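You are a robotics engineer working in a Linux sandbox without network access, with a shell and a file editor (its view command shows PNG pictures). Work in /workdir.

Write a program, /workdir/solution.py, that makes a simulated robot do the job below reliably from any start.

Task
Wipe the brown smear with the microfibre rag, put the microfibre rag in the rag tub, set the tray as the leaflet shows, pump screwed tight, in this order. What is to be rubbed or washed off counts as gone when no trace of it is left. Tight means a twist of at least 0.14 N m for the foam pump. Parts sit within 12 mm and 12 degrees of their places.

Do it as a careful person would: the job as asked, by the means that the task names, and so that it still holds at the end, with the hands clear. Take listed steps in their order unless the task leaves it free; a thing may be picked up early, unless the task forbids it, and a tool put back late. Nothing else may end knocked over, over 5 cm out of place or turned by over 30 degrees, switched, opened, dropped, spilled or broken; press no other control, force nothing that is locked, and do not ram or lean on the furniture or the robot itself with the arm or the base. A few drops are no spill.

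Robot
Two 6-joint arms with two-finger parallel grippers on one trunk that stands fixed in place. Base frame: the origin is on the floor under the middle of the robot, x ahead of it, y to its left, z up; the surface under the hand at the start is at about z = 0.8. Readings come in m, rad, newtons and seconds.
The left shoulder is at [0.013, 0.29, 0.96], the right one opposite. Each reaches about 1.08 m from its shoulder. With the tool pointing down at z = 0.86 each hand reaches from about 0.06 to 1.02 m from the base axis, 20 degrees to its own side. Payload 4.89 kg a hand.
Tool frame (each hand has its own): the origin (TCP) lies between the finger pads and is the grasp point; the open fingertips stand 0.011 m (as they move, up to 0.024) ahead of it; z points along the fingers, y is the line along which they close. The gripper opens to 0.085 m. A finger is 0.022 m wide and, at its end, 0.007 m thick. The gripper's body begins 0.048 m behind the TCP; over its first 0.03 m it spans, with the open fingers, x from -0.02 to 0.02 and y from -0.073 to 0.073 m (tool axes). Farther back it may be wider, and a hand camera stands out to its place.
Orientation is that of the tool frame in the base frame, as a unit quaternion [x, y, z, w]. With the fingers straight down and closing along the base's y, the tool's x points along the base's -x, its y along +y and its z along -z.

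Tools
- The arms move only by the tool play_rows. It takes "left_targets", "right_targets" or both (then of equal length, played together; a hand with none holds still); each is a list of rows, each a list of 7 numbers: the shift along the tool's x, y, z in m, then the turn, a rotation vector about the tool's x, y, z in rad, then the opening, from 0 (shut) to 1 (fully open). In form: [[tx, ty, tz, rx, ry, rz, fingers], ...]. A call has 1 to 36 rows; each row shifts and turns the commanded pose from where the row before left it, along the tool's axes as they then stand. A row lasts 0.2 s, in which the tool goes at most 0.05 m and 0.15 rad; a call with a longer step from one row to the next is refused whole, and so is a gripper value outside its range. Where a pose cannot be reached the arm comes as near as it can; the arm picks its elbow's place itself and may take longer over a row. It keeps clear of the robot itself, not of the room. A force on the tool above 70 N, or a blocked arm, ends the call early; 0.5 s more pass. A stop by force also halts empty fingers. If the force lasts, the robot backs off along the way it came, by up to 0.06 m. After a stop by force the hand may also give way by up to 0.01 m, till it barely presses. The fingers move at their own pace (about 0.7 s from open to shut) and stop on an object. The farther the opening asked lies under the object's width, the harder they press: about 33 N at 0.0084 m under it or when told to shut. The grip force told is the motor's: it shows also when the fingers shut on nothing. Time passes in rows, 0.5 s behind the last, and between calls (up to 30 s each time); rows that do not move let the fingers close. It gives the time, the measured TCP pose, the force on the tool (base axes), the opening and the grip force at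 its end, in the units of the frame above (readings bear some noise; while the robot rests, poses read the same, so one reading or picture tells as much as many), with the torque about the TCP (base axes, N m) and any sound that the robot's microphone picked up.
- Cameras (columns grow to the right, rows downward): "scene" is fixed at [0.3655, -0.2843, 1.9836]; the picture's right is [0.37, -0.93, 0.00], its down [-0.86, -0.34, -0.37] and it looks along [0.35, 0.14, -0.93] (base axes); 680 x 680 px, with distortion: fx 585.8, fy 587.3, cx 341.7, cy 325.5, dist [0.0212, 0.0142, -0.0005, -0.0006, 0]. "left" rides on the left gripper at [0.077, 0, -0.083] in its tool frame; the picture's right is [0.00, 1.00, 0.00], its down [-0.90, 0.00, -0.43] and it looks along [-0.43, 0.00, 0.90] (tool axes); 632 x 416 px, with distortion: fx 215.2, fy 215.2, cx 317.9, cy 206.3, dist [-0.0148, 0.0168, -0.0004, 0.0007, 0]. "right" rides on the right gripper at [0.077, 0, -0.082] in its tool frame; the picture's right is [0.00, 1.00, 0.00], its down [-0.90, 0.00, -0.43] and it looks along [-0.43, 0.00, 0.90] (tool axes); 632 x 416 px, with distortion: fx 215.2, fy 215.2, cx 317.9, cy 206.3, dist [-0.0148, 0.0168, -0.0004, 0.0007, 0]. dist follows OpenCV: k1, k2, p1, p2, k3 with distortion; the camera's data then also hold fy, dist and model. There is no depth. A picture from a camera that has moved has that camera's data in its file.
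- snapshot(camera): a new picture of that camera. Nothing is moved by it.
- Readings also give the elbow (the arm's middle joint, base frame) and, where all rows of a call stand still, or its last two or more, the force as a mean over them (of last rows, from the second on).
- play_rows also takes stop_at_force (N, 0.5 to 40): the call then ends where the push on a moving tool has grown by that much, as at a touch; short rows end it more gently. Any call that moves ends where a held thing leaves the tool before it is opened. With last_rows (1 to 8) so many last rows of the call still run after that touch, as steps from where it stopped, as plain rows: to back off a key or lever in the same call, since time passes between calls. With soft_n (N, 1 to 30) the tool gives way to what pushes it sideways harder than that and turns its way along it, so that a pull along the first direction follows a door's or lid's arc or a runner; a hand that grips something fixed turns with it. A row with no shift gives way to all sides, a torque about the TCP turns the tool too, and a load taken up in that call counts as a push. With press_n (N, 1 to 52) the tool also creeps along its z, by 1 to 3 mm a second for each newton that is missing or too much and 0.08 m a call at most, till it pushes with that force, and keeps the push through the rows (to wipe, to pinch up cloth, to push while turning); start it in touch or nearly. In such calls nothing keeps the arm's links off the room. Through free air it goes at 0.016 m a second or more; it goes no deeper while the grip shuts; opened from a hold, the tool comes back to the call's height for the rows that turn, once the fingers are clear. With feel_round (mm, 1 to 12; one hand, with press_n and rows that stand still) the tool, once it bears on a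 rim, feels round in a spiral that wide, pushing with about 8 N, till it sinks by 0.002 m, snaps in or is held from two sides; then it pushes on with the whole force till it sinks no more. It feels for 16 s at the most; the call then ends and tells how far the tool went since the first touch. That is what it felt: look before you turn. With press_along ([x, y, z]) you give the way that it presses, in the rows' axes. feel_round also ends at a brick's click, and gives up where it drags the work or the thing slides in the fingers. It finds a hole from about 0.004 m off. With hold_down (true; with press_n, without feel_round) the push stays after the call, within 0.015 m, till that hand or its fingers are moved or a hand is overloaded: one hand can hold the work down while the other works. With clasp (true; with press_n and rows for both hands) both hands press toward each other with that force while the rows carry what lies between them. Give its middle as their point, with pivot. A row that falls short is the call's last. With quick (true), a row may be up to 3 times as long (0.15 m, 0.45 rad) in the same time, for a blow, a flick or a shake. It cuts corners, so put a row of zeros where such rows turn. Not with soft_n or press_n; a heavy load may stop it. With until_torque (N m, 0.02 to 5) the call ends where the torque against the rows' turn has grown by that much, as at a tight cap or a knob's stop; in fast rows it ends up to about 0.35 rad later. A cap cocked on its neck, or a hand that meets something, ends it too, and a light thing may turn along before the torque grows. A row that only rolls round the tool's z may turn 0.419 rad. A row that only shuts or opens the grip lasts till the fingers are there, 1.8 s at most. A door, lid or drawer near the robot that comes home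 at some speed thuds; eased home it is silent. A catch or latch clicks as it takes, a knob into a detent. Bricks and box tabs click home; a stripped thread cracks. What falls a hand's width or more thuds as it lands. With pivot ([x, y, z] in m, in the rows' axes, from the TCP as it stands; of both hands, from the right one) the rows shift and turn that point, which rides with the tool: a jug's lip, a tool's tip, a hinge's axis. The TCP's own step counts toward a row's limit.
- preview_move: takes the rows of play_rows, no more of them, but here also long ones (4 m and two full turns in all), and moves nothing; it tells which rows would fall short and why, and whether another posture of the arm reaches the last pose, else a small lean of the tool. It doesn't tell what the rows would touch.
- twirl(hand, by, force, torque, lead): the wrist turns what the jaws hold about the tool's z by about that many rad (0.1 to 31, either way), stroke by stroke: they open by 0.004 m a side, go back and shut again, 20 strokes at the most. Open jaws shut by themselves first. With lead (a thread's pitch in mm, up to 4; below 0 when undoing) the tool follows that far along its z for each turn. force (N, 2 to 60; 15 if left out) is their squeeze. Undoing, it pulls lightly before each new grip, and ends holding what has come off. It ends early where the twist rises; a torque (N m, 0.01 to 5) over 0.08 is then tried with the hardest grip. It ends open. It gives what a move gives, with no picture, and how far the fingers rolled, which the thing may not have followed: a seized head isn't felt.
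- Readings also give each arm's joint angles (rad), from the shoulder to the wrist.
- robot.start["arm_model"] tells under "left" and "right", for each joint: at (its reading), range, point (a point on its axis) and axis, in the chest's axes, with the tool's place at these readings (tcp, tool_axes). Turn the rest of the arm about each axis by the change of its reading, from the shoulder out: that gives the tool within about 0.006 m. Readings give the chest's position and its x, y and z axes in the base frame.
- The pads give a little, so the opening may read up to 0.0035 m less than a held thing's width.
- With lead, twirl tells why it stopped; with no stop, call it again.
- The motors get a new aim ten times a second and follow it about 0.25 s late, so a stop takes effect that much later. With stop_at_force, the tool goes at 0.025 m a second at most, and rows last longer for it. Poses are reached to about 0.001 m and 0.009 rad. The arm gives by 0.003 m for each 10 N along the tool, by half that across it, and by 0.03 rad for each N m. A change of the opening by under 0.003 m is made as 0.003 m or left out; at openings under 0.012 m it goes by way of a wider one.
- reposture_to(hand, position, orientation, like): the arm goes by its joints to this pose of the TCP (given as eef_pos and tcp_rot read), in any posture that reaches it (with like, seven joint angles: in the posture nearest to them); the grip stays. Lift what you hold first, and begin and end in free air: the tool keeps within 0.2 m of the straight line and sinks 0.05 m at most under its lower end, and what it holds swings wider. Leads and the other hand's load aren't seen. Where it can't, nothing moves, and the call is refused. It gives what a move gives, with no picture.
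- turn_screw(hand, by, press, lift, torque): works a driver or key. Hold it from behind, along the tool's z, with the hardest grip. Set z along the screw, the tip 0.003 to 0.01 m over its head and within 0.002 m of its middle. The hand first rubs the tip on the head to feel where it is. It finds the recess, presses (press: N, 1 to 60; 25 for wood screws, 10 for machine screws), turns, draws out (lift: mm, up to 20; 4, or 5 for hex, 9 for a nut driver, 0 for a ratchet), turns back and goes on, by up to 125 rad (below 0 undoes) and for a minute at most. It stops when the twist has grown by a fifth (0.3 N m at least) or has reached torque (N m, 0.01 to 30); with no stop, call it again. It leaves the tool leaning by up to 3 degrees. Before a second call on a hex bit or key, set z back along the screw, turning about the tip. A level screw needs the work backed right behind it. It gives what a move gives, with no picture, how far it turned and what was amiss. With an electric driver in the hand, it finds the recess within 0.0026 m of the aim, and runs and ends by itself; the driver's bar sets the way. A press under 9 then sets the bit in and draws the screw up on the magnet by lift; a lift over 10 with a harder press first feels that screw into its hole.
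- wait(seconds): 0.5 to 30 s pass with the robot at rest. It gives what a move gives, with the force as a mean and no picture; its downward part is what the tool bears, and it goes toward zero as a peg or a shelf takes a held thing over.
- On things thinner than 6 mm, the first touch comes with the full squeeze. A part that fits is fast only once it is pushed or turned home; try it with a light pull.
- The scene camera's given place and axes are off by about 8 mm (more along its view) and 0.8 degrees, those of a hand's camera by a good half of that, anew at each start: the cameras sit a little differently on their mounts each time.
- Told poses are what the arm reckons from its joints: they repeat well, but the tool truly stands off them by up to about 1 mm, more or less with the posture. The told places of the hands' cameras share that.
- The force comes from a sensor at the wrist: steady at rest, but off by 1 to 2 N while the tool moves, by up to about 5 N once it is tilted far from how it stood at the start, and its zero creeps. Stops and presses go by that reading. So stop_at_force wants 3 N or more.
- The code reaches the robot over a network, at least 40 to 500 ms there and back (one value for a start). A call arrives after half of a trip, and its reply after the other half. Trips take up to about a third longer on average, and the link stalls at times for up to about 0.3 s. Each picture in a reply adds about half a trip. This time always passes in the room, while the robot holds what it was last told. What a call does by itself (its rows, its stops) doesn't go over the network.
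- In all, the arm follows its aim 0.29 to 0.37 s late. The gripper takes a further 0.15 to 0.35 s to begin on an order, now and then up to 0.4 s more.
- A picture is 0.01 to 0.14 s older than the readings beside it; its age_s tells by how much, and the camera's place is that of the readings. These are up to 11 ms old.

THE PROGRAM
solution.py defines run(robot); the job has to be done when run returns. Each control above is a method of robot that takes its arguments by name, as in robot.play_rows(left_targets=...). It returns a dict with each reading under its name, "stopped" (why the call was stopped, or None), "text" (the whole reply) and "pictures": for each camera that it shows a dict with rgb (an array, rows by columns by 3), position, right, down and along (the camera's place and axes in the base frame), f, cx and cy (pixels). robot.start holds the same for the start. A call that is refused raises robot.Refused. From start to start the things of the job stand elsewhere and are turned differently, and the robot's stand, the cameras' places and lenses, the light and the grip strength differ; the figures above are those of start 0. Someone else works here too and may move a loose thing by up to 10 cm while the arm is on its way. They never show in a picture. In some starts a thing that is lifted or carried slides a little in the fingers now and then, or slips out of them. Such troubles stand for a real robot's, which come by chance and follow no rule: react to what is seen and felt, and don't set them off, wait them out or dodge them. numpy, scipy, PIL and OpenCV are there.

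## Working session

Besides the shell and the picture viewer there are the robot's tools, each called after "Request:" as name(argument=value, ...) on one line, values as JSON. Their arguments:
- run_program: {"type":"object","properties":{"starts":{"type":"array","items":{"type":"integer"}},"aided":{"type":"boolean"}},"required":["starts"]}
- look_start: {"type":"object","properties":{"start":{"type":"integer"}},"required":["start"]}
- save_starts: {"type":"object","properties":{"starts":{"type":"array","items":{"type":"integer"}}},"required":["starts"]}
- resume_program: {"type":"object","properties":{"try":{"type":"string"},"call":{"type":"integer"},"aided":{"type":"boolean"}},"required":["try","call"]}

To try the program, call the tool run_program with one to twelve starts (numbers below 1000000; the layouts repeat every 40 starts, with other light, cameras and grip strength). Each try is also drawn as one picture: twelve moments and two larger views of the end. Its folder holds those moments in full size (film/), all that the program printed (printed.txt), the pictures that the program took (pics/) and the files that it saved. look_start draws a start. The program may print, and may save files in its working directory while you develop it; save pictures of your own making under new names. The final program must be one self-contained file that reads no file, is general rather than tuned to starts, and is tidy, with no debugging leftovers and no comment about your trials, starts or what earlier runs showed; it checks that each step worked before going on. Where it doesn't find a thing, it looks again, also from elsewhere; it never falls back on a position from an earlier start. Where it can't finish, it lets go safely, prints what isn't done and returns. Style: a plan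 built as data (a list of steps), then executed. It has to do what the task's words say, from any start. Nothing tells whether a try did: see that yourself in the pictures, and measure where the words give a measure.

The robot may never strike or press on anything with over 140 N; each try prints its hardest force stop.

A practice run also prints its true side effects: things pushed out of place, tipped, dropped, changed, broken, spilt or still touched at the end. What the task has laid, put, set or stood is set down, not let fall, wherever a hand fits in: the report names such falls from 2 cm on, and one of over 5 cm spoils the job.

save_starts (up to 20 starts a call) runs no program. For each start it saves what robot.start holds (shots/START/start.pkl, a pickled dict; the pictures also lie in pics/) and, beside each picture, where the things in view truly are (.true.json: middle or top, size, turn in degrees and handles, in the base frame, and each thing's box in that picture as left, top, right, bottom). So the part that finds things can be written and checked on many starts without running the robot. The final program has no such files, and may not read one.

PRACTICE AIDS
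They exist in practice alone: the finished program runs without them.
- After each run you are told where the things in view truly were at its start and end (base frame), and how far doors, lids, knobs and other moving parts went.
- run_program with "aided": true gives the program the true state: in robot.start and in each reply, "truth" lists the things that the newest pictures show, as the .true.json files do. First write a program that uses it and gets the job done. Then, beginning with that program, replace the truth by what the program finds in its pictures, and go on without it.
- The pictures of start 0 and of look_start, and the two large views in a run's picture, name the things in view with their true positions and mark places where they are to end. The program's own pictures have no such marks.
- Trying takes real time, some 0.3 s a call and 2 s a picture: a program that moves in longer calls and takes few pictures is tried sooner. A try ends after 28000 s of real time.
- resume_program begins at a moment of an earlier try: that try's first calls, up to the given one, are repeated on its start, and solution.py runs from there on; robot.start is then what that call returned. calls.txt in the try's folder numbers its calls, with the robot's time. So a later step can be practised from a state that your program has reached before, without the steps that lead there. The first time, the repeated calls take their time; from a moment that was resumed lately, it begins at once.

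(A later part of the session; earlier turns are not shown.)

```bash
cd /workdir && ls && wc -l src/* && cat mk.py && cat ed.py && cat t33.py
```

```text
__pycache__
base.py
beliefs.pkl
cal.pkl
cal2.pkl
col.pkl
crop.py
d1.pkl
d2.pkl
dev.py
dev2.py
e1.py
ed.py
ev.sh
fin.py
fixed.pkl
kin.py
lg.py
lint.py
m0.txt
m1.txt
mk.py
mock.py
mont.py
o.sh
pics
rt.py
runs
shape.py
shots
show.py
slide.py
solution.py
src
src_bak27
src_old
start0
t1.py
t10.py
t11.py
t12.py
t13.py
t14.py
t15.py
t16.py
t17.py
t18.py
t19.py
t2.py
t20.py
t21.py
t22.py
t3.py
t30.py
t31.py
t32.py
t33.py
t4.py
t5.py
t6.py
t7.py
t8.py
t9.py
truth.py
util.py
v
wrap.py
x1.py
    92 src/a_geometry.py
   194 src/b_models.py
   155 src/c_views.py
   292 src/d_fitting.py
   141 src/e_arms.py
   300 src/f_scene.py
   330 src/g_planning.py
   266 src/h_skills.py
   446 src/i_job.py
  2216 total
"""python mk.py final | python mk.py dev [LAST=n] [RESUME=('014_start0',3)] [STOP_ON_FAIL=0] [EXTRA=@file]"""
import sys,dev
src=dev.source()
if sys.argv[1]=='dev':
    o=dict(LAST='None',RESUME='None',STOP_ON_FAIL='1',EXTRA='None'); o.update(a.split('=',1) for a in sys.argv[2:])
    if o['EXTRA'].startswith('@'): o['EXTRA']=repr(open(o['EXTRA'][1:]).read())
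    src+='\n'+''.join(f'{k} = {v}\n' for k,v in o.items())+open('/workdir/wrap.py').read()
open('/workdir/solution.py','w').write(src); compile(src,'solution.py','exec'); print(len(src.splitlines()),'lines')
import glob
def rep(old,new,cnt=1):
    hits=[(f,open(f).read()) for f in sorted(glob.glob('/workdir/src/*.py'))]; hits=[(f,t) for f,t in hits if old in t]
    assert len(hits)==1 and hits[0][1].count(old)==cnt,(len(hits),[t.count(old) for f,t in hits],old[:70])
    open(hits[0][0],'w').write(hits[0][1].replace(old,new))
def fn(name,new,cls=True):
    """replace the whole def (method if cls) by new text"""
    import re
    ind='    ' if cls else ''
    hits=[(f,open(f).read()) for f in sorted(glob.glob('/workdir/src/*.py'))]; hits=[(f,t) for f,t in hits if f'\n{ind}def {name}(' in t]
    assert len(hits)==1 and hits[0][1].count(f'\n{ind}def {name}(')==1,(name,len(hits)); f,t=hits[0]
    a=t.index(f'\n{ind}def {name}(')+1; m=re.search(r'\n+(?= {0,%d}\S)'%len(ind),t[a:]); b=a+m.start() if m else len(t.rstrip('\n'))
    open(f,'w').write(t[:a]+new.strip('\n')+t[b:] if new.strip() else t[:a].rstrip('\n')+t[b:])
import sys
from lg import *
def job_at(R,n):
    st=R.state(n-1) if not [e for e in R.ev if e['n']==n and e['what']=='view'] else R.at(n)
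    j=C.Job(types.SimpleNamespace(start=R.reply(n),Refused=Exception)); j.scene=j.planner.scene=R.scene(st); j.arms.opening=dict(st['opening'])
    for k,v in st['job'].items(): setattr(j,k,j.scene[v] if k=='held' and v else v)
    return j
def why(s,hand,end,load=C.NO_LOAD,but=()):
    start=s.arms.tool(hand); width=max(s.arms.opening[hand],min(s.arms.width(hand),.085)); radii=np.r_[C.BALL_RADII,load[:,3]]
    ways=s.ways(hand,start,end,200); P=C.Posture(hand,ways); balls=P.balls(width)
    gaps=np.concatenate([s.scene.gaps(np.concatenate([balls,C.apply(ways,load[:,:3])],-2),radii,but),C.apart(balls,s.arms.balls(C.other(hand)))[...,None]/2-.012],-1)
    least=np.minimum(gaps[:,:1],gaps[:,-1:]).clip(max=.012)-.003
    names=['counter','back','left']+[t.name for t in s.scene.known(but)]+['arm']
    print(hand,'from',start[:3,3].round(2),start[:3,2].round(2),'roll %.1f'%P.roll[0,0],'to',end[:3,3].round(2),end[:3,2].round(2),'roll %.1f'%P.roll[0,-1],'ease',P.ease[0,[0,-1]].round(2))
    print(' blocked:',{n:round(float(b),2) for n,b in zip(names,(gaps<=least).any(1).mean(0)) if b>0},'ease',(P.ease<=P.ease[0,0].clip(max=0)-.1).any(1).mean(),'roll',(np.abs(np.diff(P.roll))>=1.5).any(1).mean())
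    print(' ease',P.ease[0].round(1)); print(' span',P.span[0].round(2)); print(' roll',P.roll[0].round(1))
```

```bash
cd /workdir && cat src/g_planning.py
```

```text
# ------------------------------------------------------------------ planning

STAND_OFF, LIFT, FINGER_ROOM = 0.085, 0.04, 0.0045
ANY_SIDE = np.radians(np.arange(0, 360, 15))
ENDS, SIDES = np.radians([0, 180]), np.radians([90, 270])
NO_LOAD = np.zeros((0, 4))
PARKED = {"left": shift(0.33, 0.25, 1.12) @ DOWN, "right": shift(0.36, -0.42, 1.12) @ DOWN}
PARKED_BALLS = {hand: Posture(hand, tool).balls(FULL_OPENING) for hand, tool in PARKED.items()}
# A cover is hooked over one side of the rim at a slant, drawn against it and levelled: its poses over its seat.
HOOKING = np.array([shift(0.027 + aside, 0, height) @ spin("y", slant) @ shift(-0.027) for aside, height, slant in (
    (.007, .021, .26), (.007, .01, .26), (-.002, .007, .26), (-.002, .0045, .26), (-.001, .0045, 0))])
COLLAR_GRIP, COLLAR_WIDTH, COLLAR_OPENING = shift(z=0.124) @ DOWN, 0.0366, 0.052


class Setback(Exception):
    """Something went wrong that another try may mend."""


class NoWay(Setback):
    """A hand has no free way to where it should go, and has not moved."""


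class Grasps:
    """The ways to grip a kind of thing, as tool poses in its frame.

    Each grip gives its width, the turns about z that it allows, the height of the fingers'
    lowest corner, how far they reach past the thing's axis, and a cost.
    """

    def __init__(self, kind, squeeze, *grips):
        self.squeeze, found = squeeze, []
        for width, turns, low, bite, cost in grips:
            turn, tilt = (a.ravel() for a in np.meshgrid(turns, np.radians(np.arange(-110, 111, 10))))
            height = low + bite * np.abs(np.cos(tilt)) + 0.011 * np.abs(np.sin(tilt))
            poses = shift(z=height) @ spin("z", turn) @ spin("y", tilt) @ DOWN @ shift(z=bite - fingertip(width))
            balls = apply(poses[:, None] @ shift(z=-np.linspace(0, 0.06, 7)), hand_balls(width + 2 * FINGER_ROOM))
            gaps = np.min([part.distance(balls.reshape(-1, 3)) for part in MODELS[kind].solids], axis=0)
            poses = poses[(gaps.reshape(balls.shape[:-1]) - BALL_RADII[:balls.shape[2]]).min((1, 2)) > 0.002]
            found.append((poses, np.full(len(poses), width), np.full(len(poses), cost)))
        self.poses, self.widths, self.costs = (np.concatenate(column) for column in zip(*found))


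GRASPS = {
    "bottle": Grasps("bottle", .012, (.054, ANY_SIDE, .064, .01, 0), (.054, ANY_SIDE, .04, .012, .1)),
    "pump": Grasps("pump", .012, (COLLAR_WIDTH, ANY_SIDE, .09, .009, 0), (COLLAR_WIDTH, ANY_SIDE, .093, .005, .8),
                   (.025, ANY_SIDE, .127, .006, 2.5), (.0314, ANY_SIDE, .143, .006, 3),
                   (.0044, ANY_SIDE, .042, .004, 4)),
    "dish": Grasps("dish", .007, (.055, SIDES, .0035, .004, 0), (.078, ENDS, .0035, .004, .2)),
    "soap": Grasps("soap", .007, (.0376, SIDES, .0135, .003, 0), (.0596, ENDS, .0135, .003, .1)),
    "glass": Grasps("glass", .005, (.05, ANY_SIDE, .05, .012, 0)),
    "cover": Grasps("cover", .004, (.058, ANY_SIDE, .0035, .004, 0)),
    "block": Grasps("block", .009, (.042, SIDES, .005, .006, 0)),
    **dict.fromkeys(("orange", "blue", "pink"), Grasps(
        "pink", .009, (.027, ANY_SIDE, .042, .012, 0), (.027, ANY_SIDE, .04, .005, .3)))}
STEADYING = Grasps("bottle", .012, *((.054, ANY_SIDE, low, .012, 0) for low in (.024, .032, .042)))

Transfer = namedtuple("Transfer", "cost hand grasp width goal")
NO_TRANSFER = Transfer(np.inf, None, None, None, None)


class Goal:
    """Where a thing is to go: any of some poses on a support or on the counter, `sink` deep within it."""

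    def __init__(self, places, support=None, sink=0.0):
        self.places, self.support, self.sink, self.rise = places, support, sink, sink + 0.025

    @property
    def poses(self):
        return self.places if self.support is None else self.support.pose @ self.places

    def met_by(self, thing):
        misses = np.array([thing.model.error(thing.pose, where) for where in self.poses])
        angle = {"pump": 0.22, "bottle": 0.09}.get(thing.kind, 0.135)
        return not thing.lost and (misses < [0.007, angle]).all(1).any()


def gazing(target, yaw, pitch, distance):
    """Tool poses whose camera sees a point, clear of the fingers, along `yaw` and `pitch` from straight down."""
    eyes = pose(target) @ spin("z", yaw) @ spin("y", -pitch) @ shift(z=distance) @ DOWN
    return eyes @ spin("y", 0.22) @ shift(-0.077, 0, 0.083)


def strain(hand, *tools):
    """The cost of how near to its limits the arm comes in the given batches of poses."""
    ease = np.min([Posture(hand, batch).ease for batch in np.broadcast_arrays(*tools)], axis=0)
    return np.where(ease > 0, 1.5 * (1 - ease) ** 2, np.inf)


def station_strain(hand, tools, rise):
    """The cost of gripping or letting go in these poses, of standing off from them and of rising."""
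    slant = lean(tools @ DOWN)
    return (strain(hand, tools, tools @ shift(z=-STAND_OFF), shift(z=rise) @ tools)
            + np.where(slant < 1.45, 0.6 * slant * (1 + slant), np.inf) + 0.4 * (-tools[..., 2, 0]).clip(0))


def crowding(gaps, room=0.015):
    """The cost of gaps to obstacles (the last axis) that are less than `room`."""
    return np.where(gaps.min(-1) > 0.001, np.sum((1 - gaps / room).clip(0) ** 2, -1), np.inf)


def apart(balls, others):
    """How far each set of one arm's balls stays from all the given sets of the other's."""
    big = BALL_RADII > 0.02
    gaps = cdist(balls[..., big, :].reshape(-1, 3), others[..., big, :].reshape(-1, 3))
    gaps = (gaps - np.resize(BALL_RADII[big], gaps.shape[1])).min(1)
    return (gaps.reshape(balls[..., big, 0].shape) - BALL_RADII[big]).min(-1)


class Planner:
    """Chooses grasps, resting places, viewpoints and ways that keep clear of the scene."""

    def __init__(self, scene, arms):
        self.scene, self.arms = scene, arms

    def gaps(self, hand, tools, width, but=()):
        """How far the arm would stay from the counter, the walls, each thing and, last, the other arm when parked."""
        balls = Posture(hand, tools).balls(width)
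        return np.concatenate([self.scene.gaps(balls, 1.1 * BALL_RADII - 0.0007, but),
                               (apart(balls, PARKED_BALLS[other(hand)])[..., None] / 3 - 0.008).clip(max=FAR)], -1)

    def detour(self, hand, tools):
        """The cost of getting from where the hand is to these poses."""
        here = self.arms.tool(hand)
        return (0.15 * np.abs(Posture(hand, tools).roll - Posture(hand, here).roll)
                + norm(tools[..., :3, 3] - here[:3, 3]))

    def station_crowding(self, hand, tools, widths, rise, but, support=None):
        """The cost of what the hand comes near to at a grasp. It may come close to what the thing rests on."""
        rooms = [0.004, 0.015, 0.015, *(0.004 if thing in (support, self.scene["tray"]) else 0.015
                                        for thing in self.scene.known(but)), 0.015]
        opened = tools[:, None] @ shift(z=-np.array([0, 0.02, 0.05, STAND_OFF]))
        shut = shift(z=[0, rise / 2, rise]) @ tools[:, None]
        widths = np.minimum(widths[:, None] + np.repeat([2 * FINGER_ROOM, 0], [4, 3]), FULL_OPENING)
        return 2 * crowding(self.gaps(hand, np.concatenate([opened, shut], 1), widths, but).min(1), np.array(rooms))

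    def transfer(self, thing, start, goal):
        """The cheapest way to take a thing from a pose to a goal in a single grasp."""
        grasps, goals, best = GRASPS[thing.kind], goal.poses, NO_TRANSFER
        for hand in HANDS:
            picks = start @ grasps.poses
            first = grasps.costs + station_strain(hand, picks, LIFT) + 0.3 * self.detour(hand, picks)
            usable = np.flatnonzero(first < best.cost)
            places = goals[:, None] @ grasps.poses[usable]
            costs = first[usable] + station_strain(hand, places, goal.rise)
            costs += 0.05 * np.abs(Posture(hand, places).roll - Posture(hand, picks[usable]).roll)
            live = costs.min(0) < best.cost
            if not live.any():
                continue
            tried = usable[live]
            costs[:, live] += self.station_crowding(hand, picks[tried], grasps.widths[tried], LIFT, [thing])
            order = np.argsort(costs.ravel())
            for chunk in np.split(order, range(150, 1501, 150))[:-1]:
                place, k = np.unravel_index(chunk[costs.ravel()[chunk] < best.cost], costs.shape)
                if len(k):
                    widths = grasps.widths[usable[k]]
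                    totals = costs[place, k] + self.station_crowding(
                        hand, places[place, k], widths, goal.rise, [thing, *thing.riders], goal.support)
                    n = totals.argmin()
                    if totals[n] < best.cost:
                        best = Transfer(totals[n], hand, grasps.poses[usable[k[n]]], widths[n], goal)
        return best

    def placement(self, hand, thing, goal):
        """Which of a goal's poses the held thing is best brought to. The pump is held out to the other hand."""
        tools = shift(z=0.003) @ goal.poses @ inverse(thing.pose) @ self.arms.tool(hand)
        widths = np.full(len(tools), self.arms.width(hand))
        costs = (station_strain(hand, tools, goal.rise) + self.detour(hand, tools)
                 + self.station_crowding(hand, tools, widths, goal.rise, [thing, *thing.riders], goal.support))
        if thing.kind == "pump" and goal.support:
            costs += 2 * (0.3 + SIDE[hand] * tools[:, 1, 2]).clip(0)
        if np.isinf(costs.min()) and (goal.support or len(costs) > 1):
            raise Setback(f"{thing} cannot be set down there as it is held")
        return costs.argmin()

    def way_out(self, hand, thing):
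        """The shift that draws a lifted thing out from under what overhangs it. Mostly none is needed."""
        shares = np.linspace(0, 1, 13)[:, None]
        if self.scene.gaps(apply(pose(0.06 * shares * UP) @ thing.pose, thing.model.shell), 0.0, [thing]).min() > 0.002:
            return np.eye(4)
        draws = np.multiply.outer([0, 0.06, 0.09, 0.12], SPOKES[::2]).reshape(-1, 1, 3)
        moves = pose(np.concatenate([draws * shares, draws + 0.06 * shares * UP], 1))
        tools = moves @ self.arms.tool(hand)
        gaps = np.concatenate([self.scene.gaps(apply(moves @ thing.pose, thing.model.shell), 0.0, [thing]),
                               self.gaps(hand, tools, self.arms.width(hand), [thing])], -1)
        costs = np.sum((1 - gaps / 0.012).clip(0) ** 4, (1, 2)) + strain(hand, tools).max(1) + norm(draws[:, 0])
        return pose(draws[costs.argmin(), 0])

    def hooking(self, hand, cover, glass, seat):
        """The tool's poses for hooking the held cover over a glass, best on the side away from the camera."""
        sides = spin("z", ANY_SIDE[::2])[:, None]
        tools = seat @ sides @ HOOKING @ inverse(sides) @ inverse(cover.pose) @ self.arms.tool(hand)
        costs = (strain(hand, tools).max(1) + np.sum((seat @ sides)[:, 0, :3, 0] * tools[:, -1, :3, 0], -1)
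                 + crowding(self.gaps(hand, tools, self.arms.width(hand), [cover, glass]).min(1)))
        return tools[costs.argmin()]

    def free_spots(self, thing, towards, count):
        """Roomy points of the counter near a given one, well away from the smear and from each other."""
        spots = GRID[::8, ::8].reshape(-1, 2)
        spots = spots[self.scene.on_counter(spots, thing.model.reach + 0.03) & (spots[:, 0] > 0.4)]
        size = thing.model.reach if thing.kind in ("pump", "block") or not thing.upright else 0.03
        room = self.scene.gaps(np.c_[spots, np.full(len(spots), COUNTER + 0.02)][:, None], size + 0.04, [thing])
        costs = norm(spots - towards[:2]) + 0.5 * crowding(room[:, 1:] + 0.025, 0.06).clip(max=20)
        costs += 9.0 * (cdist(spots, self.scene.smear[::10]) < RAG_SWEEP + size + 0.01).any(1)
        for _ in range(count):
            spot = spots[costs.argmin()]
            costs += norm(spots - spot) < 0.12
            yield spot

    def resting_poses(self, model, rests, spot, turns):
        """Poses of a thing on a spot of the counter, in each of some ways to rest, turned all round."""
        poses = (spin("z", np.linspace(0, 2 * np.pi, turns, endpoint=False))[:, None] @ rests).reshape(-1, 4, 4)
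        return model.grounded(pose(np.r_[spot, 0] - model.middle(poses)) @ poses, COUNTER)

    def relay(self, thing, goal):
        """The cheapest transfer to a resting place from which the goal can be reached, costed with that."""
        best = NO_TRANSFER
        for spot in self.free_spots(thing, (thing.middle + 2 * goal.poses[0, :3, 3]) / 3 * [0.7, 1, 1], 2):
            for rest in self.resting_poses(thing.model, thing.rests, spot, 8 if thing.model.symmetry else 1):
                first = self.transfer(thing, thing.pose, Goal(rest[None]))
                if first.cost < best.cost:
                    cost = first.cost + self.transfer(thing, rest, goal).cost
                    best = first._replace(cost=cost) if cost < best.cost else best
        return best

    def opening(self, hand, tool, width):
        """The opening with which the fingers best keep clear of a thing and its neighbours."""
        widths = np.minimum(width + 2 * np.linspace(0.013, FINGER_ROOM, 5), FULL_OPENING)
        tools = np.broadcast_to(tool @ shift(z=-np.array([0, 0.02, 0.05])), (5, 3, 4, 4))
        return widths[np.argmin(np.sum((1 - self.gaps(hand, tools, widths[:, None]).min(1) / 0.012).clip(0) ** 2, -1))]

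    def stance(self, hand, points, width, yaws=ANY_SIDE):
        """The cost and the orientation, leaning as little as may be, that best bring the tool to all the points."""
        yaw, tilt, side = (a.ravel() for a in np.meshgrid(yaws, np.radians([0, 8, 16, 24, 32]), ANY_SIDE[::3]))
        turns = pose(turn=tilt[:, None] * SPOKES[(side / ROUND[1]).round().astype(int)]) @ spin("z", yaw) @ DOWN
        tools = pose(points) @ turns[:, None]
        costs = (strain(hand, tools, shift(z=0.16) @ tools).max(1) + 4 * tilt ** 2 + 12 * turns[:, 2, 1] ** 2
                 + crowding(self.gaps(hand, tools, width)[..., 1:].min(1), 0.03) + self.detour(hand, tools[:, 0]))
        return costs.min(), turns[costs.argmin()]

    def steadying(self, bottle):
        """The cost, the hand and the tool pose that best steady a bottle while the other hand screws the pump on."""
        def profile(balls):
            return np.stack([norm(balls[..., :2] - bottle[:2, 3]), balls[..., 2]], -1).reshape(-1, 2)

        but, options = [self.scene["bottle"], self.scene["pump"]], []
        above = bottle @ shift(z=0.017) @ spin("z", ANY_SIDE[::2]) @ COLLAR_GRIP
        swept = apply(shift(z=[0, 0.015, 0.03, 0.05]) @ above[0], hand_balls(COLLAR_OPENING))
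        radii = BALL_RADII[:swept.shape[1]]
        for hand in HANDS:
            driver, tools = other(hand), bottle @ STEADYING.poses
            costs = (station_strain(hand, tools, 0.0) + strain(driver, above, shift(z=STAND_OFF - 0.01) @ above).min()
                     + crowding(self.gaps(driver, above, COLLAR_OPENING, but).min(0))
                     + self.station_crowding(hand, tools, STEADYING.widths, 0.0, but))
            balls = Posture(hand, tools).balls(0.054)
            between_arms = apart(balls, Posture(driver, above).balls(COLLAR_OPENING))
            between_hands = (cdist(profile(balls), profile(swept)) - np.tile(radii, len(swept))).min(1)
            between_hands = (between_hands.reshape(len(tools), -1) - BALL_RADII).min(1)
            costs += 3 * crowding(np.c_[between_arms - 0.02, 3 * between_hands - 0.01], 0.05)
            options.append((costs.min(), hand, tools[costs.argmin()]))
        return min(options, key=lambda option: option[0])

    def viewpoint(self, hands, target, sides, pitch, distance, but=()):
        """A hand and a tool pose whose camera sees a point from about one of the given sides and this pitch."""
        side, slope, far, flip = (a.ravel() for a in np.meshgrid(
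            ANY_SIDE, pitch + np.array([-0.17, 0, 0.17]), distance + np.array([0, 0.06, 0.12]), ENDS))
        tools = gazing(target, side + np.pi - flip, slope * np.cos(flip), far)
        eyes = apply(tools, np.array([[0.077, 0, -0.083]]))
        sight = target + (eyes - target) * np.linspace(0.05, 0.6, 12)[:, None]
        costs = (np.abs(wrap(side[:, None] - sides)).min(1) ** 2 + 4 * (slope - pitch) ** 2 + 4 * (far - distance)
                 + 2.0 * (self.scene.gaps(sight, 0.004, but)[:, 3:].min(-1) < 0))
        options = []
        for hand in hands:
            totals = (costs + strain(hand, tools) + self.detour(hand, tools)
                      + crowding(self.gaps(hand, tools, FULL_OPENING) - 0.012, 0.025))
            if len(hands) == 1:
                between_arms = apart(Posture(hand, tools).balls(FULL_OPENING), self.arms.balls(other(hand)))
                totals += crowding(between_arms[:, None] - 0.05, 0.05)
            options.append((totals.min(), hand, tools[totals.argmin()]))
        cost, hand, tool = min(options, key=lambda option: option[0])
        if np.isinf(cost):
            raise NoWay("no camera can be brought there")
        return hand, tool

    def ways(self, hand, start, end, count):
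        """Random ways that rise, cross in a bow while the tool turns, and sink."""
        low = min(start[2, 3], end[2, 3])
        height = low + np.where(np.arange(count) < 16, 0.02 * np.arange(count), RANDOM.uniform(0, 0.3, count))
        wild = np.arange(count)[:, None] >= 16
        share = np.linspace(0, 1, 25)
        places = start[:3, 3] + share[:, None] * (end - start)[:3, 3] + np.zeros((count, 1, 3))
        places[..., :2] += (4 * share * (1 - share))[:, None] * (wild * RANDOM.normal(size=(count, 2)) * 0.09)[:, None]
        places[..., 2] = height[:, None].clip(start[2, 3]) * (1 - share) + height[:, None].clip(end[2, 3]) * share
        *_, z, w = Rotation.from_matrix((end @ inverse(start))[:3, :3]).as_quat()
        unrolled = Posture(hand, start).roll - Posture(hand, end).roll
        yaw = unrolled + wrap(2 * np.arctan2(z, w) - unrolled)
        tilt = turn_of(inverse(start) @ spin("z", -yaw) @ end)
        pauses = wild * RANDOM.random((2, count, 1)) * np.array([0.4, 0.75])[:, None, None]
        yawed, tilted = ((share - pauses * RANDOM.random(pauses.shape)) / (1 - pauses)).clip(0, 1)
        crossing = spin("z", yawed * yaw) @ start @ pose(turn=tilted[..., None] * tilt)
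        crossing[..., :3, 3] = places
        legs = np.linspace(0, 1, 4, endpoint=False)[:, None, None]
        return np.concatenate([start + legs * (crossing[:, :1] - start), crossing,
                               end + legs[::-1] * (crossing[:, -1:] - end)], 1)

    def route(self, hand, end, load=NO_LOAD, but=()):
        """Poses, one row apart, that take the tool and its load (balls in its frame) clear of all to a pose."""
        start, width = self.arms.tool(hand), max(self.arms.opening[hand], min(self.arms.width(hand), FULL_OPENING))
        radii = np.r_[BALL_RADII, load[:, 3]]
        for count in (50, 200, 200, 200):
            ways = self.ways(hand, start, end, count)
            posture = Posture(hand, ways)
            balls = posture.balls(width)
            gaps = np.concatenate([self.scene.gaps(np.concatenate([balls, apply(ways, load[:, :3])], -2), radii, but),
                                   apart(balls, self.arms.balls(other(hand)))[..., None] / 2 - 0.012], -1)
            least = np.minimum(gaps[:, :1], gaps[:, -1:]).clip(max=0.012) - 0.003
            free = ((gaps > least).all((1, 2)) & (posture.ease > posture.ease[0, 0].clip(max=0) - 0.1).all(1)
                    & (np.abs(np.diff(posture.roll)) < 1.5).all(1))
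            lengths = norm(np.diff(ways[..., :3, 3], axis=1)) + 0.1 * np.abs(np.diff(posture.roll))
            heights = ways[:, 1:, 2, 3] - COUNTER
            burden = (1 + 60 * np.sum((1 - gaps[:, 1:] / 0.033).clip(0) ** 2, -1) + (1 - posture.ease[:, 1:]) ** 2
                      + (20 * (heights - heights.min()) if len(load) else 40 * (0.14 - heights).clip(0)))
            costs = np.where(free, np.sum(lengths * burden, 1), np.inf)
            if free.any():
                way = ways[costs.argmin()]
                legs = (way[:5], 0.022), (way[4:-4], ROW_SHIFT), (way[-5:], 0.022)
                return np.concatenate([way[:1], *(paced(leg, pace)[1:] for leg, pace in legs
                                                  if not np.allclose(leg[0], leg[-1], atol=1e-4))])
        raise NoWay(f"no free way for the {hand} hand")
```

```bash
cd /workdir && cat src/h_skills.py
```

```text
# ------------------------------------------------------------------ skills

HANGING_RAG = np.array([(0, 0, .04, .045)] + [(x, y, .075, .03) for x in (-.04, .04) for y in (-.025, .025)])
SWEEP = [np.array([x, y, COUNTER]) for x, y in (
    (.6, -.3), (.9, -.3), (.9, -.6), (.6, -.65), (.4, -.35), (.6, .1), (.9, .1), (.85, .35), (.5, .3))]
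TOUCH, COSTLY, RELAY_COST = 4.0, 3.5, 1.5
DITHERS = 0.002 * np.array([(0, 0), (1, 0), (-1, 0), (0, 1), (0, -1), (1, 1), (-1, -1), (1, -1), (-1, 1)])


def near(first, second, distance, angle):
    step = inverse(first) @ second
    return norm(step[:3, 3]) < distance and norm(turn_of(step)) < angle


class Worker:
    """Looking, taking, carrying and setting down, each checked as it is done.

    One hand works at a time: `hand` holds the thing `held` in the pose `grip`, or the rag.
    """

    def __init__(self, robot, kinds):
        self.arms, self.scene = Arms(robot), Scene(kinds)
        self.planner = Planner(self.scene, self.arms)
        self.hand = self.held = self.grip = self.origin = None
        self.has_rag = False

    def carried(self, hand):
        return [self.held, *self.held.riders] if self.held and hand == self.hand else []

    def after_move(self, stopped):
        """Keep track of what is held. Passes on why the move was stopped."""
        thing, slipped = self.held, "left the tool" in (stopped or "")
        if thing:
            thing.move_to(self.arms.tool(self.hand) @ self.grip)
            if slipped or not self.arms.grips(self.hand):
                thing.move_to(thing.model.grounded(thing.pose, COUNTER))
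                thing.lost, self.held = True, None
                raise Setback(f"{thing} has slipped out of the fingers")
        if self.has_rag and (slipped or self.arms.width(self.hand) < 0.0012):
            self.has_rag = False
            raise Setback("the rag has slipped out of the fingers")
        return stopped

    def go(self, hand, *targets, **options):
        return self.after_move(self.arms.go(hand, *targets, **options))

    def travel(self, hand, end):
        """Take a hand, with what it holds, through free air to a pose."""
        carried = self.carried(hand)
        shells = [apply(inverse(self.arms.tool(hand)) @ thing.pose, thing.model.shell) for thing in carried]
        load = np.vstack([HANGING_RAG if self.has_rag and hand == self.hand else NO_LOAD]
                         + [np.c_[shell, np.zeros(len(shell))] for shell in shells])
        if near(self.arms.tool(hand), end, 0.002, 0.02):
            return
        stopped = self.after_move(self.arms.follow(hand, self.planner.route(hand, end, load, carried)))
        if stopped or not near(self.arms.tool(hand), end, 0.015, 0.06):
            raise Setback(f"the {hand} hand did not get where it should ({stopped})")

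    def make_way_for(self, hand):
        self.travel(other(hand), PARKED[other(hand)])

    def look(self, hand):
        view = self.arms.view(hand)
        self.scene.review(view, but=self.carried(self.hand))
        return view

    def inspect(self, target, sides=ANY_SIDE, pitch=0.15, distance=0.3, but=()):
        """Bring a free hand's camera to look at a point."""
        busy = self.held or self.has_rag
        hand, tool = self.planner.viewpoint([other(self.hand)] if busy else HANDS, target, sides, pitch, distance, but)
        if not busy:
            self.make_way_for(hand)
        self.travel(hand, tool)
        return self.look(hand)

    def find(self, thing):
        """Look for a thing from three sides where it was, or else all over the counter. Gives the last views."""
        for spot in [None] * (thing.pose is not None) + SWEEP:
            thing.lost = True
            if spot is None or self.scene.locate(thing, [self.inspect(spot, pitch=0.3)], tumbled=True):
                views = [self.inspect(thing.middle, side, 0.5, 0.22, [thing]) for side in np.radians([180, 300, 60])]
                if self.scene.locate(thing, views, tumbled=True):
                    return views
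        raise Setback(f"{thing} is nowhere to be seen")

    def read_label(self, thing):
        """Look at a labelled thing from the side till it is clear which way it faces."""
        for k in range(3):
            if not thing.model.label or not thing.upright or thing.lost or front_of(thing.votes)[1] < 0.06:
                return
            edges = heading(-thing.pose[:3, 0]) + np.array([-1, 1]) * (np.radians(thing.model.label[3]) + 0.5 * k)
            self.scene.track(thing, self.inspect(thing.middle, edges, 0.8, 0.2, [thing]))

    def approach(self, thing, transfer):
        """Stand off from a grasp and look. Says whether the thing is as the grasp was planned for."""
        hand, tool = transfer.hand, thing.pose @ transfer.grasp
        self.make_way_for(hand)
        self.arms.opening[hand] = self.planner.opening(hand, tool, transfer.width)
        self.travel(hand, tool @ shift(z=-STAND_OFF))
        return self.scene.track(thing, self.look(hand)) and near(tool, thing.pose @ transfer.grasp, 0.008, 0.1)

    def close_on(self, hand, thing, tool, width, squeeze):
        """Advance from the stand-off and grip a thing, or back off again if it is not there."""
        self.arms.go(hand, tool @ shift(z=-STAND_OFF), tool @ shift(z=-0.065), pace=0.02)
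        trouble = self.arms.go(hand, tool, pace=0.005, stop_at_force=TOUCH)
        opening = self.arms.opening[hand]
        if not trouble:
            self.arms.set_fingers(hand, width - squeeze)
            if self.arms.grips(hand) and abs(self.arms.width(hand) - width) < 0.005:
                return
            trouble = f"the fingers stand {self.arms.width(hand):.4f} m apart"
        self.withdraw(hand, opening)
        raise Setback(f"{thing} was not gripped: {trouble}")

    def withdraw(self, hand, opening):
        self.arms.set_fingers(hand, opening)
        self.arms.go(hand, self.arms.tool(hand) @ shift(z=-STAND_OFF), pace=0.025)

    def take(self, thing, transfer):
        hand = transfer.hand
        self.close_on(hand, thing, thing.pose @ transfer.grasp, transfer.width, GRASPS[thing.kind].squeeze)
        self.hand, self.held, self.grip = hand, thing, inverse(transfer.grasp)
        self.origin = thing.pose
        for support in self.scene.known():
            support.riders = [rider for rider in support.riders if rider is not thing]
        self.go(hand, shift(z=LIFT) @ self.arms.tool(hand), pace=0.015)
        self.check_grip(self.look(hand))
        drawn = self.planner.way_out(hand, thing) @ self.arms.tool(hand)
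        if not near(drawn, self.arms.tool(hand), 0.002, 0.02):
            self.go(hand, drawn, pace=0.01)

    def check_grip(self, *views):
        """Measure how the held thing sits in the fingers."""
        self.scene.track_in_hand(self.held, views)
        self.grip = inverse(views[0].tool) @ self.held.pose

    def side_views(self):
        """A view of the held thing by the other hand's camera, from beyond the fingers, if one can be had."""
        tool, views = self.arms.tool(self.hand), []
        sides = heading(np.multiply.outer([-1, 1], tool[:3, 1]) + tool[:3, 2])
        with suppress(NoWay):
            views.append(self.inspect(self.held.middle, sides, 1.0, 0.2, [self.held]))
        self.make_way_for(self.hand)
        return views

    def hover(self, goal):
        """Bring the held thing over a goal as both are seen from there. Gives the pose it is to sink to."""
        hand, thing = self.hand, self.held
        for _ in range(4):
            place = self.planner.placement(hand, thing, goal)
            self.travel(hand, shift(z=goal.rise) @ goal.poses[place] @ inverse(self.grip))
            views = [self.look(hand)]
            if goal.support and thing.kind == "pump":
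                views += self.side_views()
            self.check_grip(*views)
            if goal.support and not all([self.scene.track(goal.support, view, 0.5) for view in views]):
                raise Setback(f"{goal.support} is not where it was")
            if near(shift(z=goal.rise) @ goal.poses[place], thing.pose, 0.01, 0.1):
                return goal.poses[place]
        raise Setback(f"{thing} does not stay still in the fingers")

    def lower(self, goal, where):
        """Lower the held thing till it bears, trying round its place if it catches. Says whether it is down."""
        hand, thing, tool = self.hand, self.held, where @ inverse(self.grip)
        hooked = thing.kind == "cover" and goal.support
        slack = 0.03 if not goal.support else 0.012 if not goal.sink else 0.0085 if thing.kind == "pump" else 0.006
        if hooked:
            first, *rest = self.planner.hooking(hand, thing, goal.support, where)
            self.go(hand, first, pace=0.012)
            self.go(hand, *rest, pace=0.002, stop_at_force=2 * TOUCH)
            self.go(hand, shift(z=0.004) @ tool, pace=0.002, stop_at_force=TOUCH)
        else:
            self.go(hand, shift(z=goal.rise - 0.005) @ tool, shift(z=goal.sink + 0.008) @ tool, pace=0.012)
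        for k, dither in enumerate(DITHERS if goal.sink and not hooked else DITHERS[:1]):
            height = thing.pose[2, 3] - where[2, 3] + 0.005
            if k:
                self.go(hand, shift(z=0.005) @ self.arms.tool(hand), shift(*dither, height) @ tool, pace=0.005)
            pace = 0.002 + max(height - 0.025, 0) / 40
            if not self.go(hand, shift(*dither, -0.014) @ tool, pace=pace, stop_at_force=TOUCH) and goal.support:
                print(f"nothing bears {thing} at its place")
                break
            if thing.pose[2, 3] - where[2, 3] < slack:
                return True
            print(f"{thing} has caught {thing.pose[2, 3] - where[2, 3]:.3f} m above its place")
        self.go(hand, shift(z=goal.rise) @ tool, pace=0.015)
        return False

    def put(self, goal):
        """Set the held thing down at a goal, let go and see how it stands."""
        hand, thing = self.hand, self.held
        for _ in range(3):
            where = self.hover(goal)
            if self.lower(goal, where):
                break
        else:
            if goal.support:
                goal.support.lost = True
            raise Setback(f"{thing} will not go down into its place")
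        thing.move_to(where)
        self.held = None
        if goal.support:
            goal.support.riders.append(thing)
        self.withdraw(hand, self.planner.opening(hand, self.arms.tool(hand), self.arms.width(hand)))
        self.scene.track(thing, self.look(hand))

    def bring(self, thing, goal):
        """Bring a thing to a goal, by way of a resting place where one grasp cannot do it."""
        for _ in range(8):
            for needed in (goal.support, thing):
                if needed and needed.lost:
                    self.find(needed)
            if goal.support and not goal.support.upright:
                raise Setback(f"{goal.support} has fallen over")
            self.read_label(thing)
            if goal.met_by(thing):
                return
            transfer = self.planner.transfer(thing, thing.pose, goal)
            if transfer.cost > COSTLY:
                relay = self.planner.relay(thing, goal)
                transfer = relay if relay.cost + RELAY_COST < transfer.cost else transfer
            mover, transfer = (thing, transfer) if np.isfinite(transfer.cost) else self.obstacle_to(thing)
            if self.approach(mover, transfer):
                self.take(mover, transfer)
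                self.put(transfer.goal)
        raise Setback(f"{thing} does not end up in its place")

    def obstacle_to(self, thing):
        """The nearest loose neighbour of a thing that cannot be gripped, and a transfer that puts it aside."""
        seated = [rider for support in self.scene.known() for rider in support.riders]
        loose = self.scene.known([thing, *seated])
        for neighbour in sorted(loose, key=lambda rival: norm(rival.middle - thing.middle)):
            if neighbour.kind in GRASPS and norm(neighbour.middle - thing.middle) < 0.12:
                transfer = self.planner.transfer(neighbour, neighbour.pose, self.aside(neighbour, 2))
                if np.isfinite(transfer.cost):
                    return neighbour, transfer
        raise Setback(f"there is no way to grip {thing}")

    def aside(self, thing, count):
        """A goal on the free counter near a thing. One that is held may also lie as it was found."""
        rests = [*thing.rests, self.origin] if self.held and lean(self.origin) > 1.2 else thing.rests
        turns = 24 if self.held else 8
        return Goal(np.concatenate([self.planner.resting_poses(thing.model, np.array(rests), spot, turns)
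                                    for spot in self.planner.free_spots(thing, thing.middle, count)]))

    def drag(self, thing, way):
        """Draw the tray or the tub over the counter, with the fingers inside its leading wall."""
        start, ahead = thing.middle, way / norm(way)
        points = thing.pose[:3, 3] + 0.034 * UP + np.arange(0, 0.2, 0.001)[:, None] * ahead
        gaps = thing.model.solids[0].distance(apply(inverse(thing.pose), points - 0.02 * UP))
        first, last = points[np.argmax(gaps < 0.028)], points[np.argmax(gaps < 0.011)] + way
        options = [(*self.planner.stance(hand, [first], 0.03, heading(way) + ENDS), hand) for hand in HANDS]
        cost, turn, hand = min(options, key=lambda option: option[0])
        if np.isinf(cost):
            raise Setback(f"there is no way to reach into {thing}")
        self.make_way_for(hand)
        self.arms.opening[hand] = 0.03
        self.travel(hand, pose(first + 0.06 * UP) @ turn)
        if self.scene.track(thing, self.look(hand)) and norm(thing.middle - start) < 0.008:
            if not self.go(hand, pose(first) @ turn, pace=0.005, stop_at_force=TOUCH):
                self.go(hand, pose(last) @ turn, pace=0.005, stop_at_force=15)
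                thing.move_to(shift(*(way + self.arms.tool(hand)[:3, 3] - last)[:2]) @ thing.pose)
            self.go(hand, pose(0.1 * UP - 0.01 * ahead) @ self.arms.tool(hand), pace=0.02)
            self.scene.track(thing, self.look(hand))
        return thing.middle - start
```

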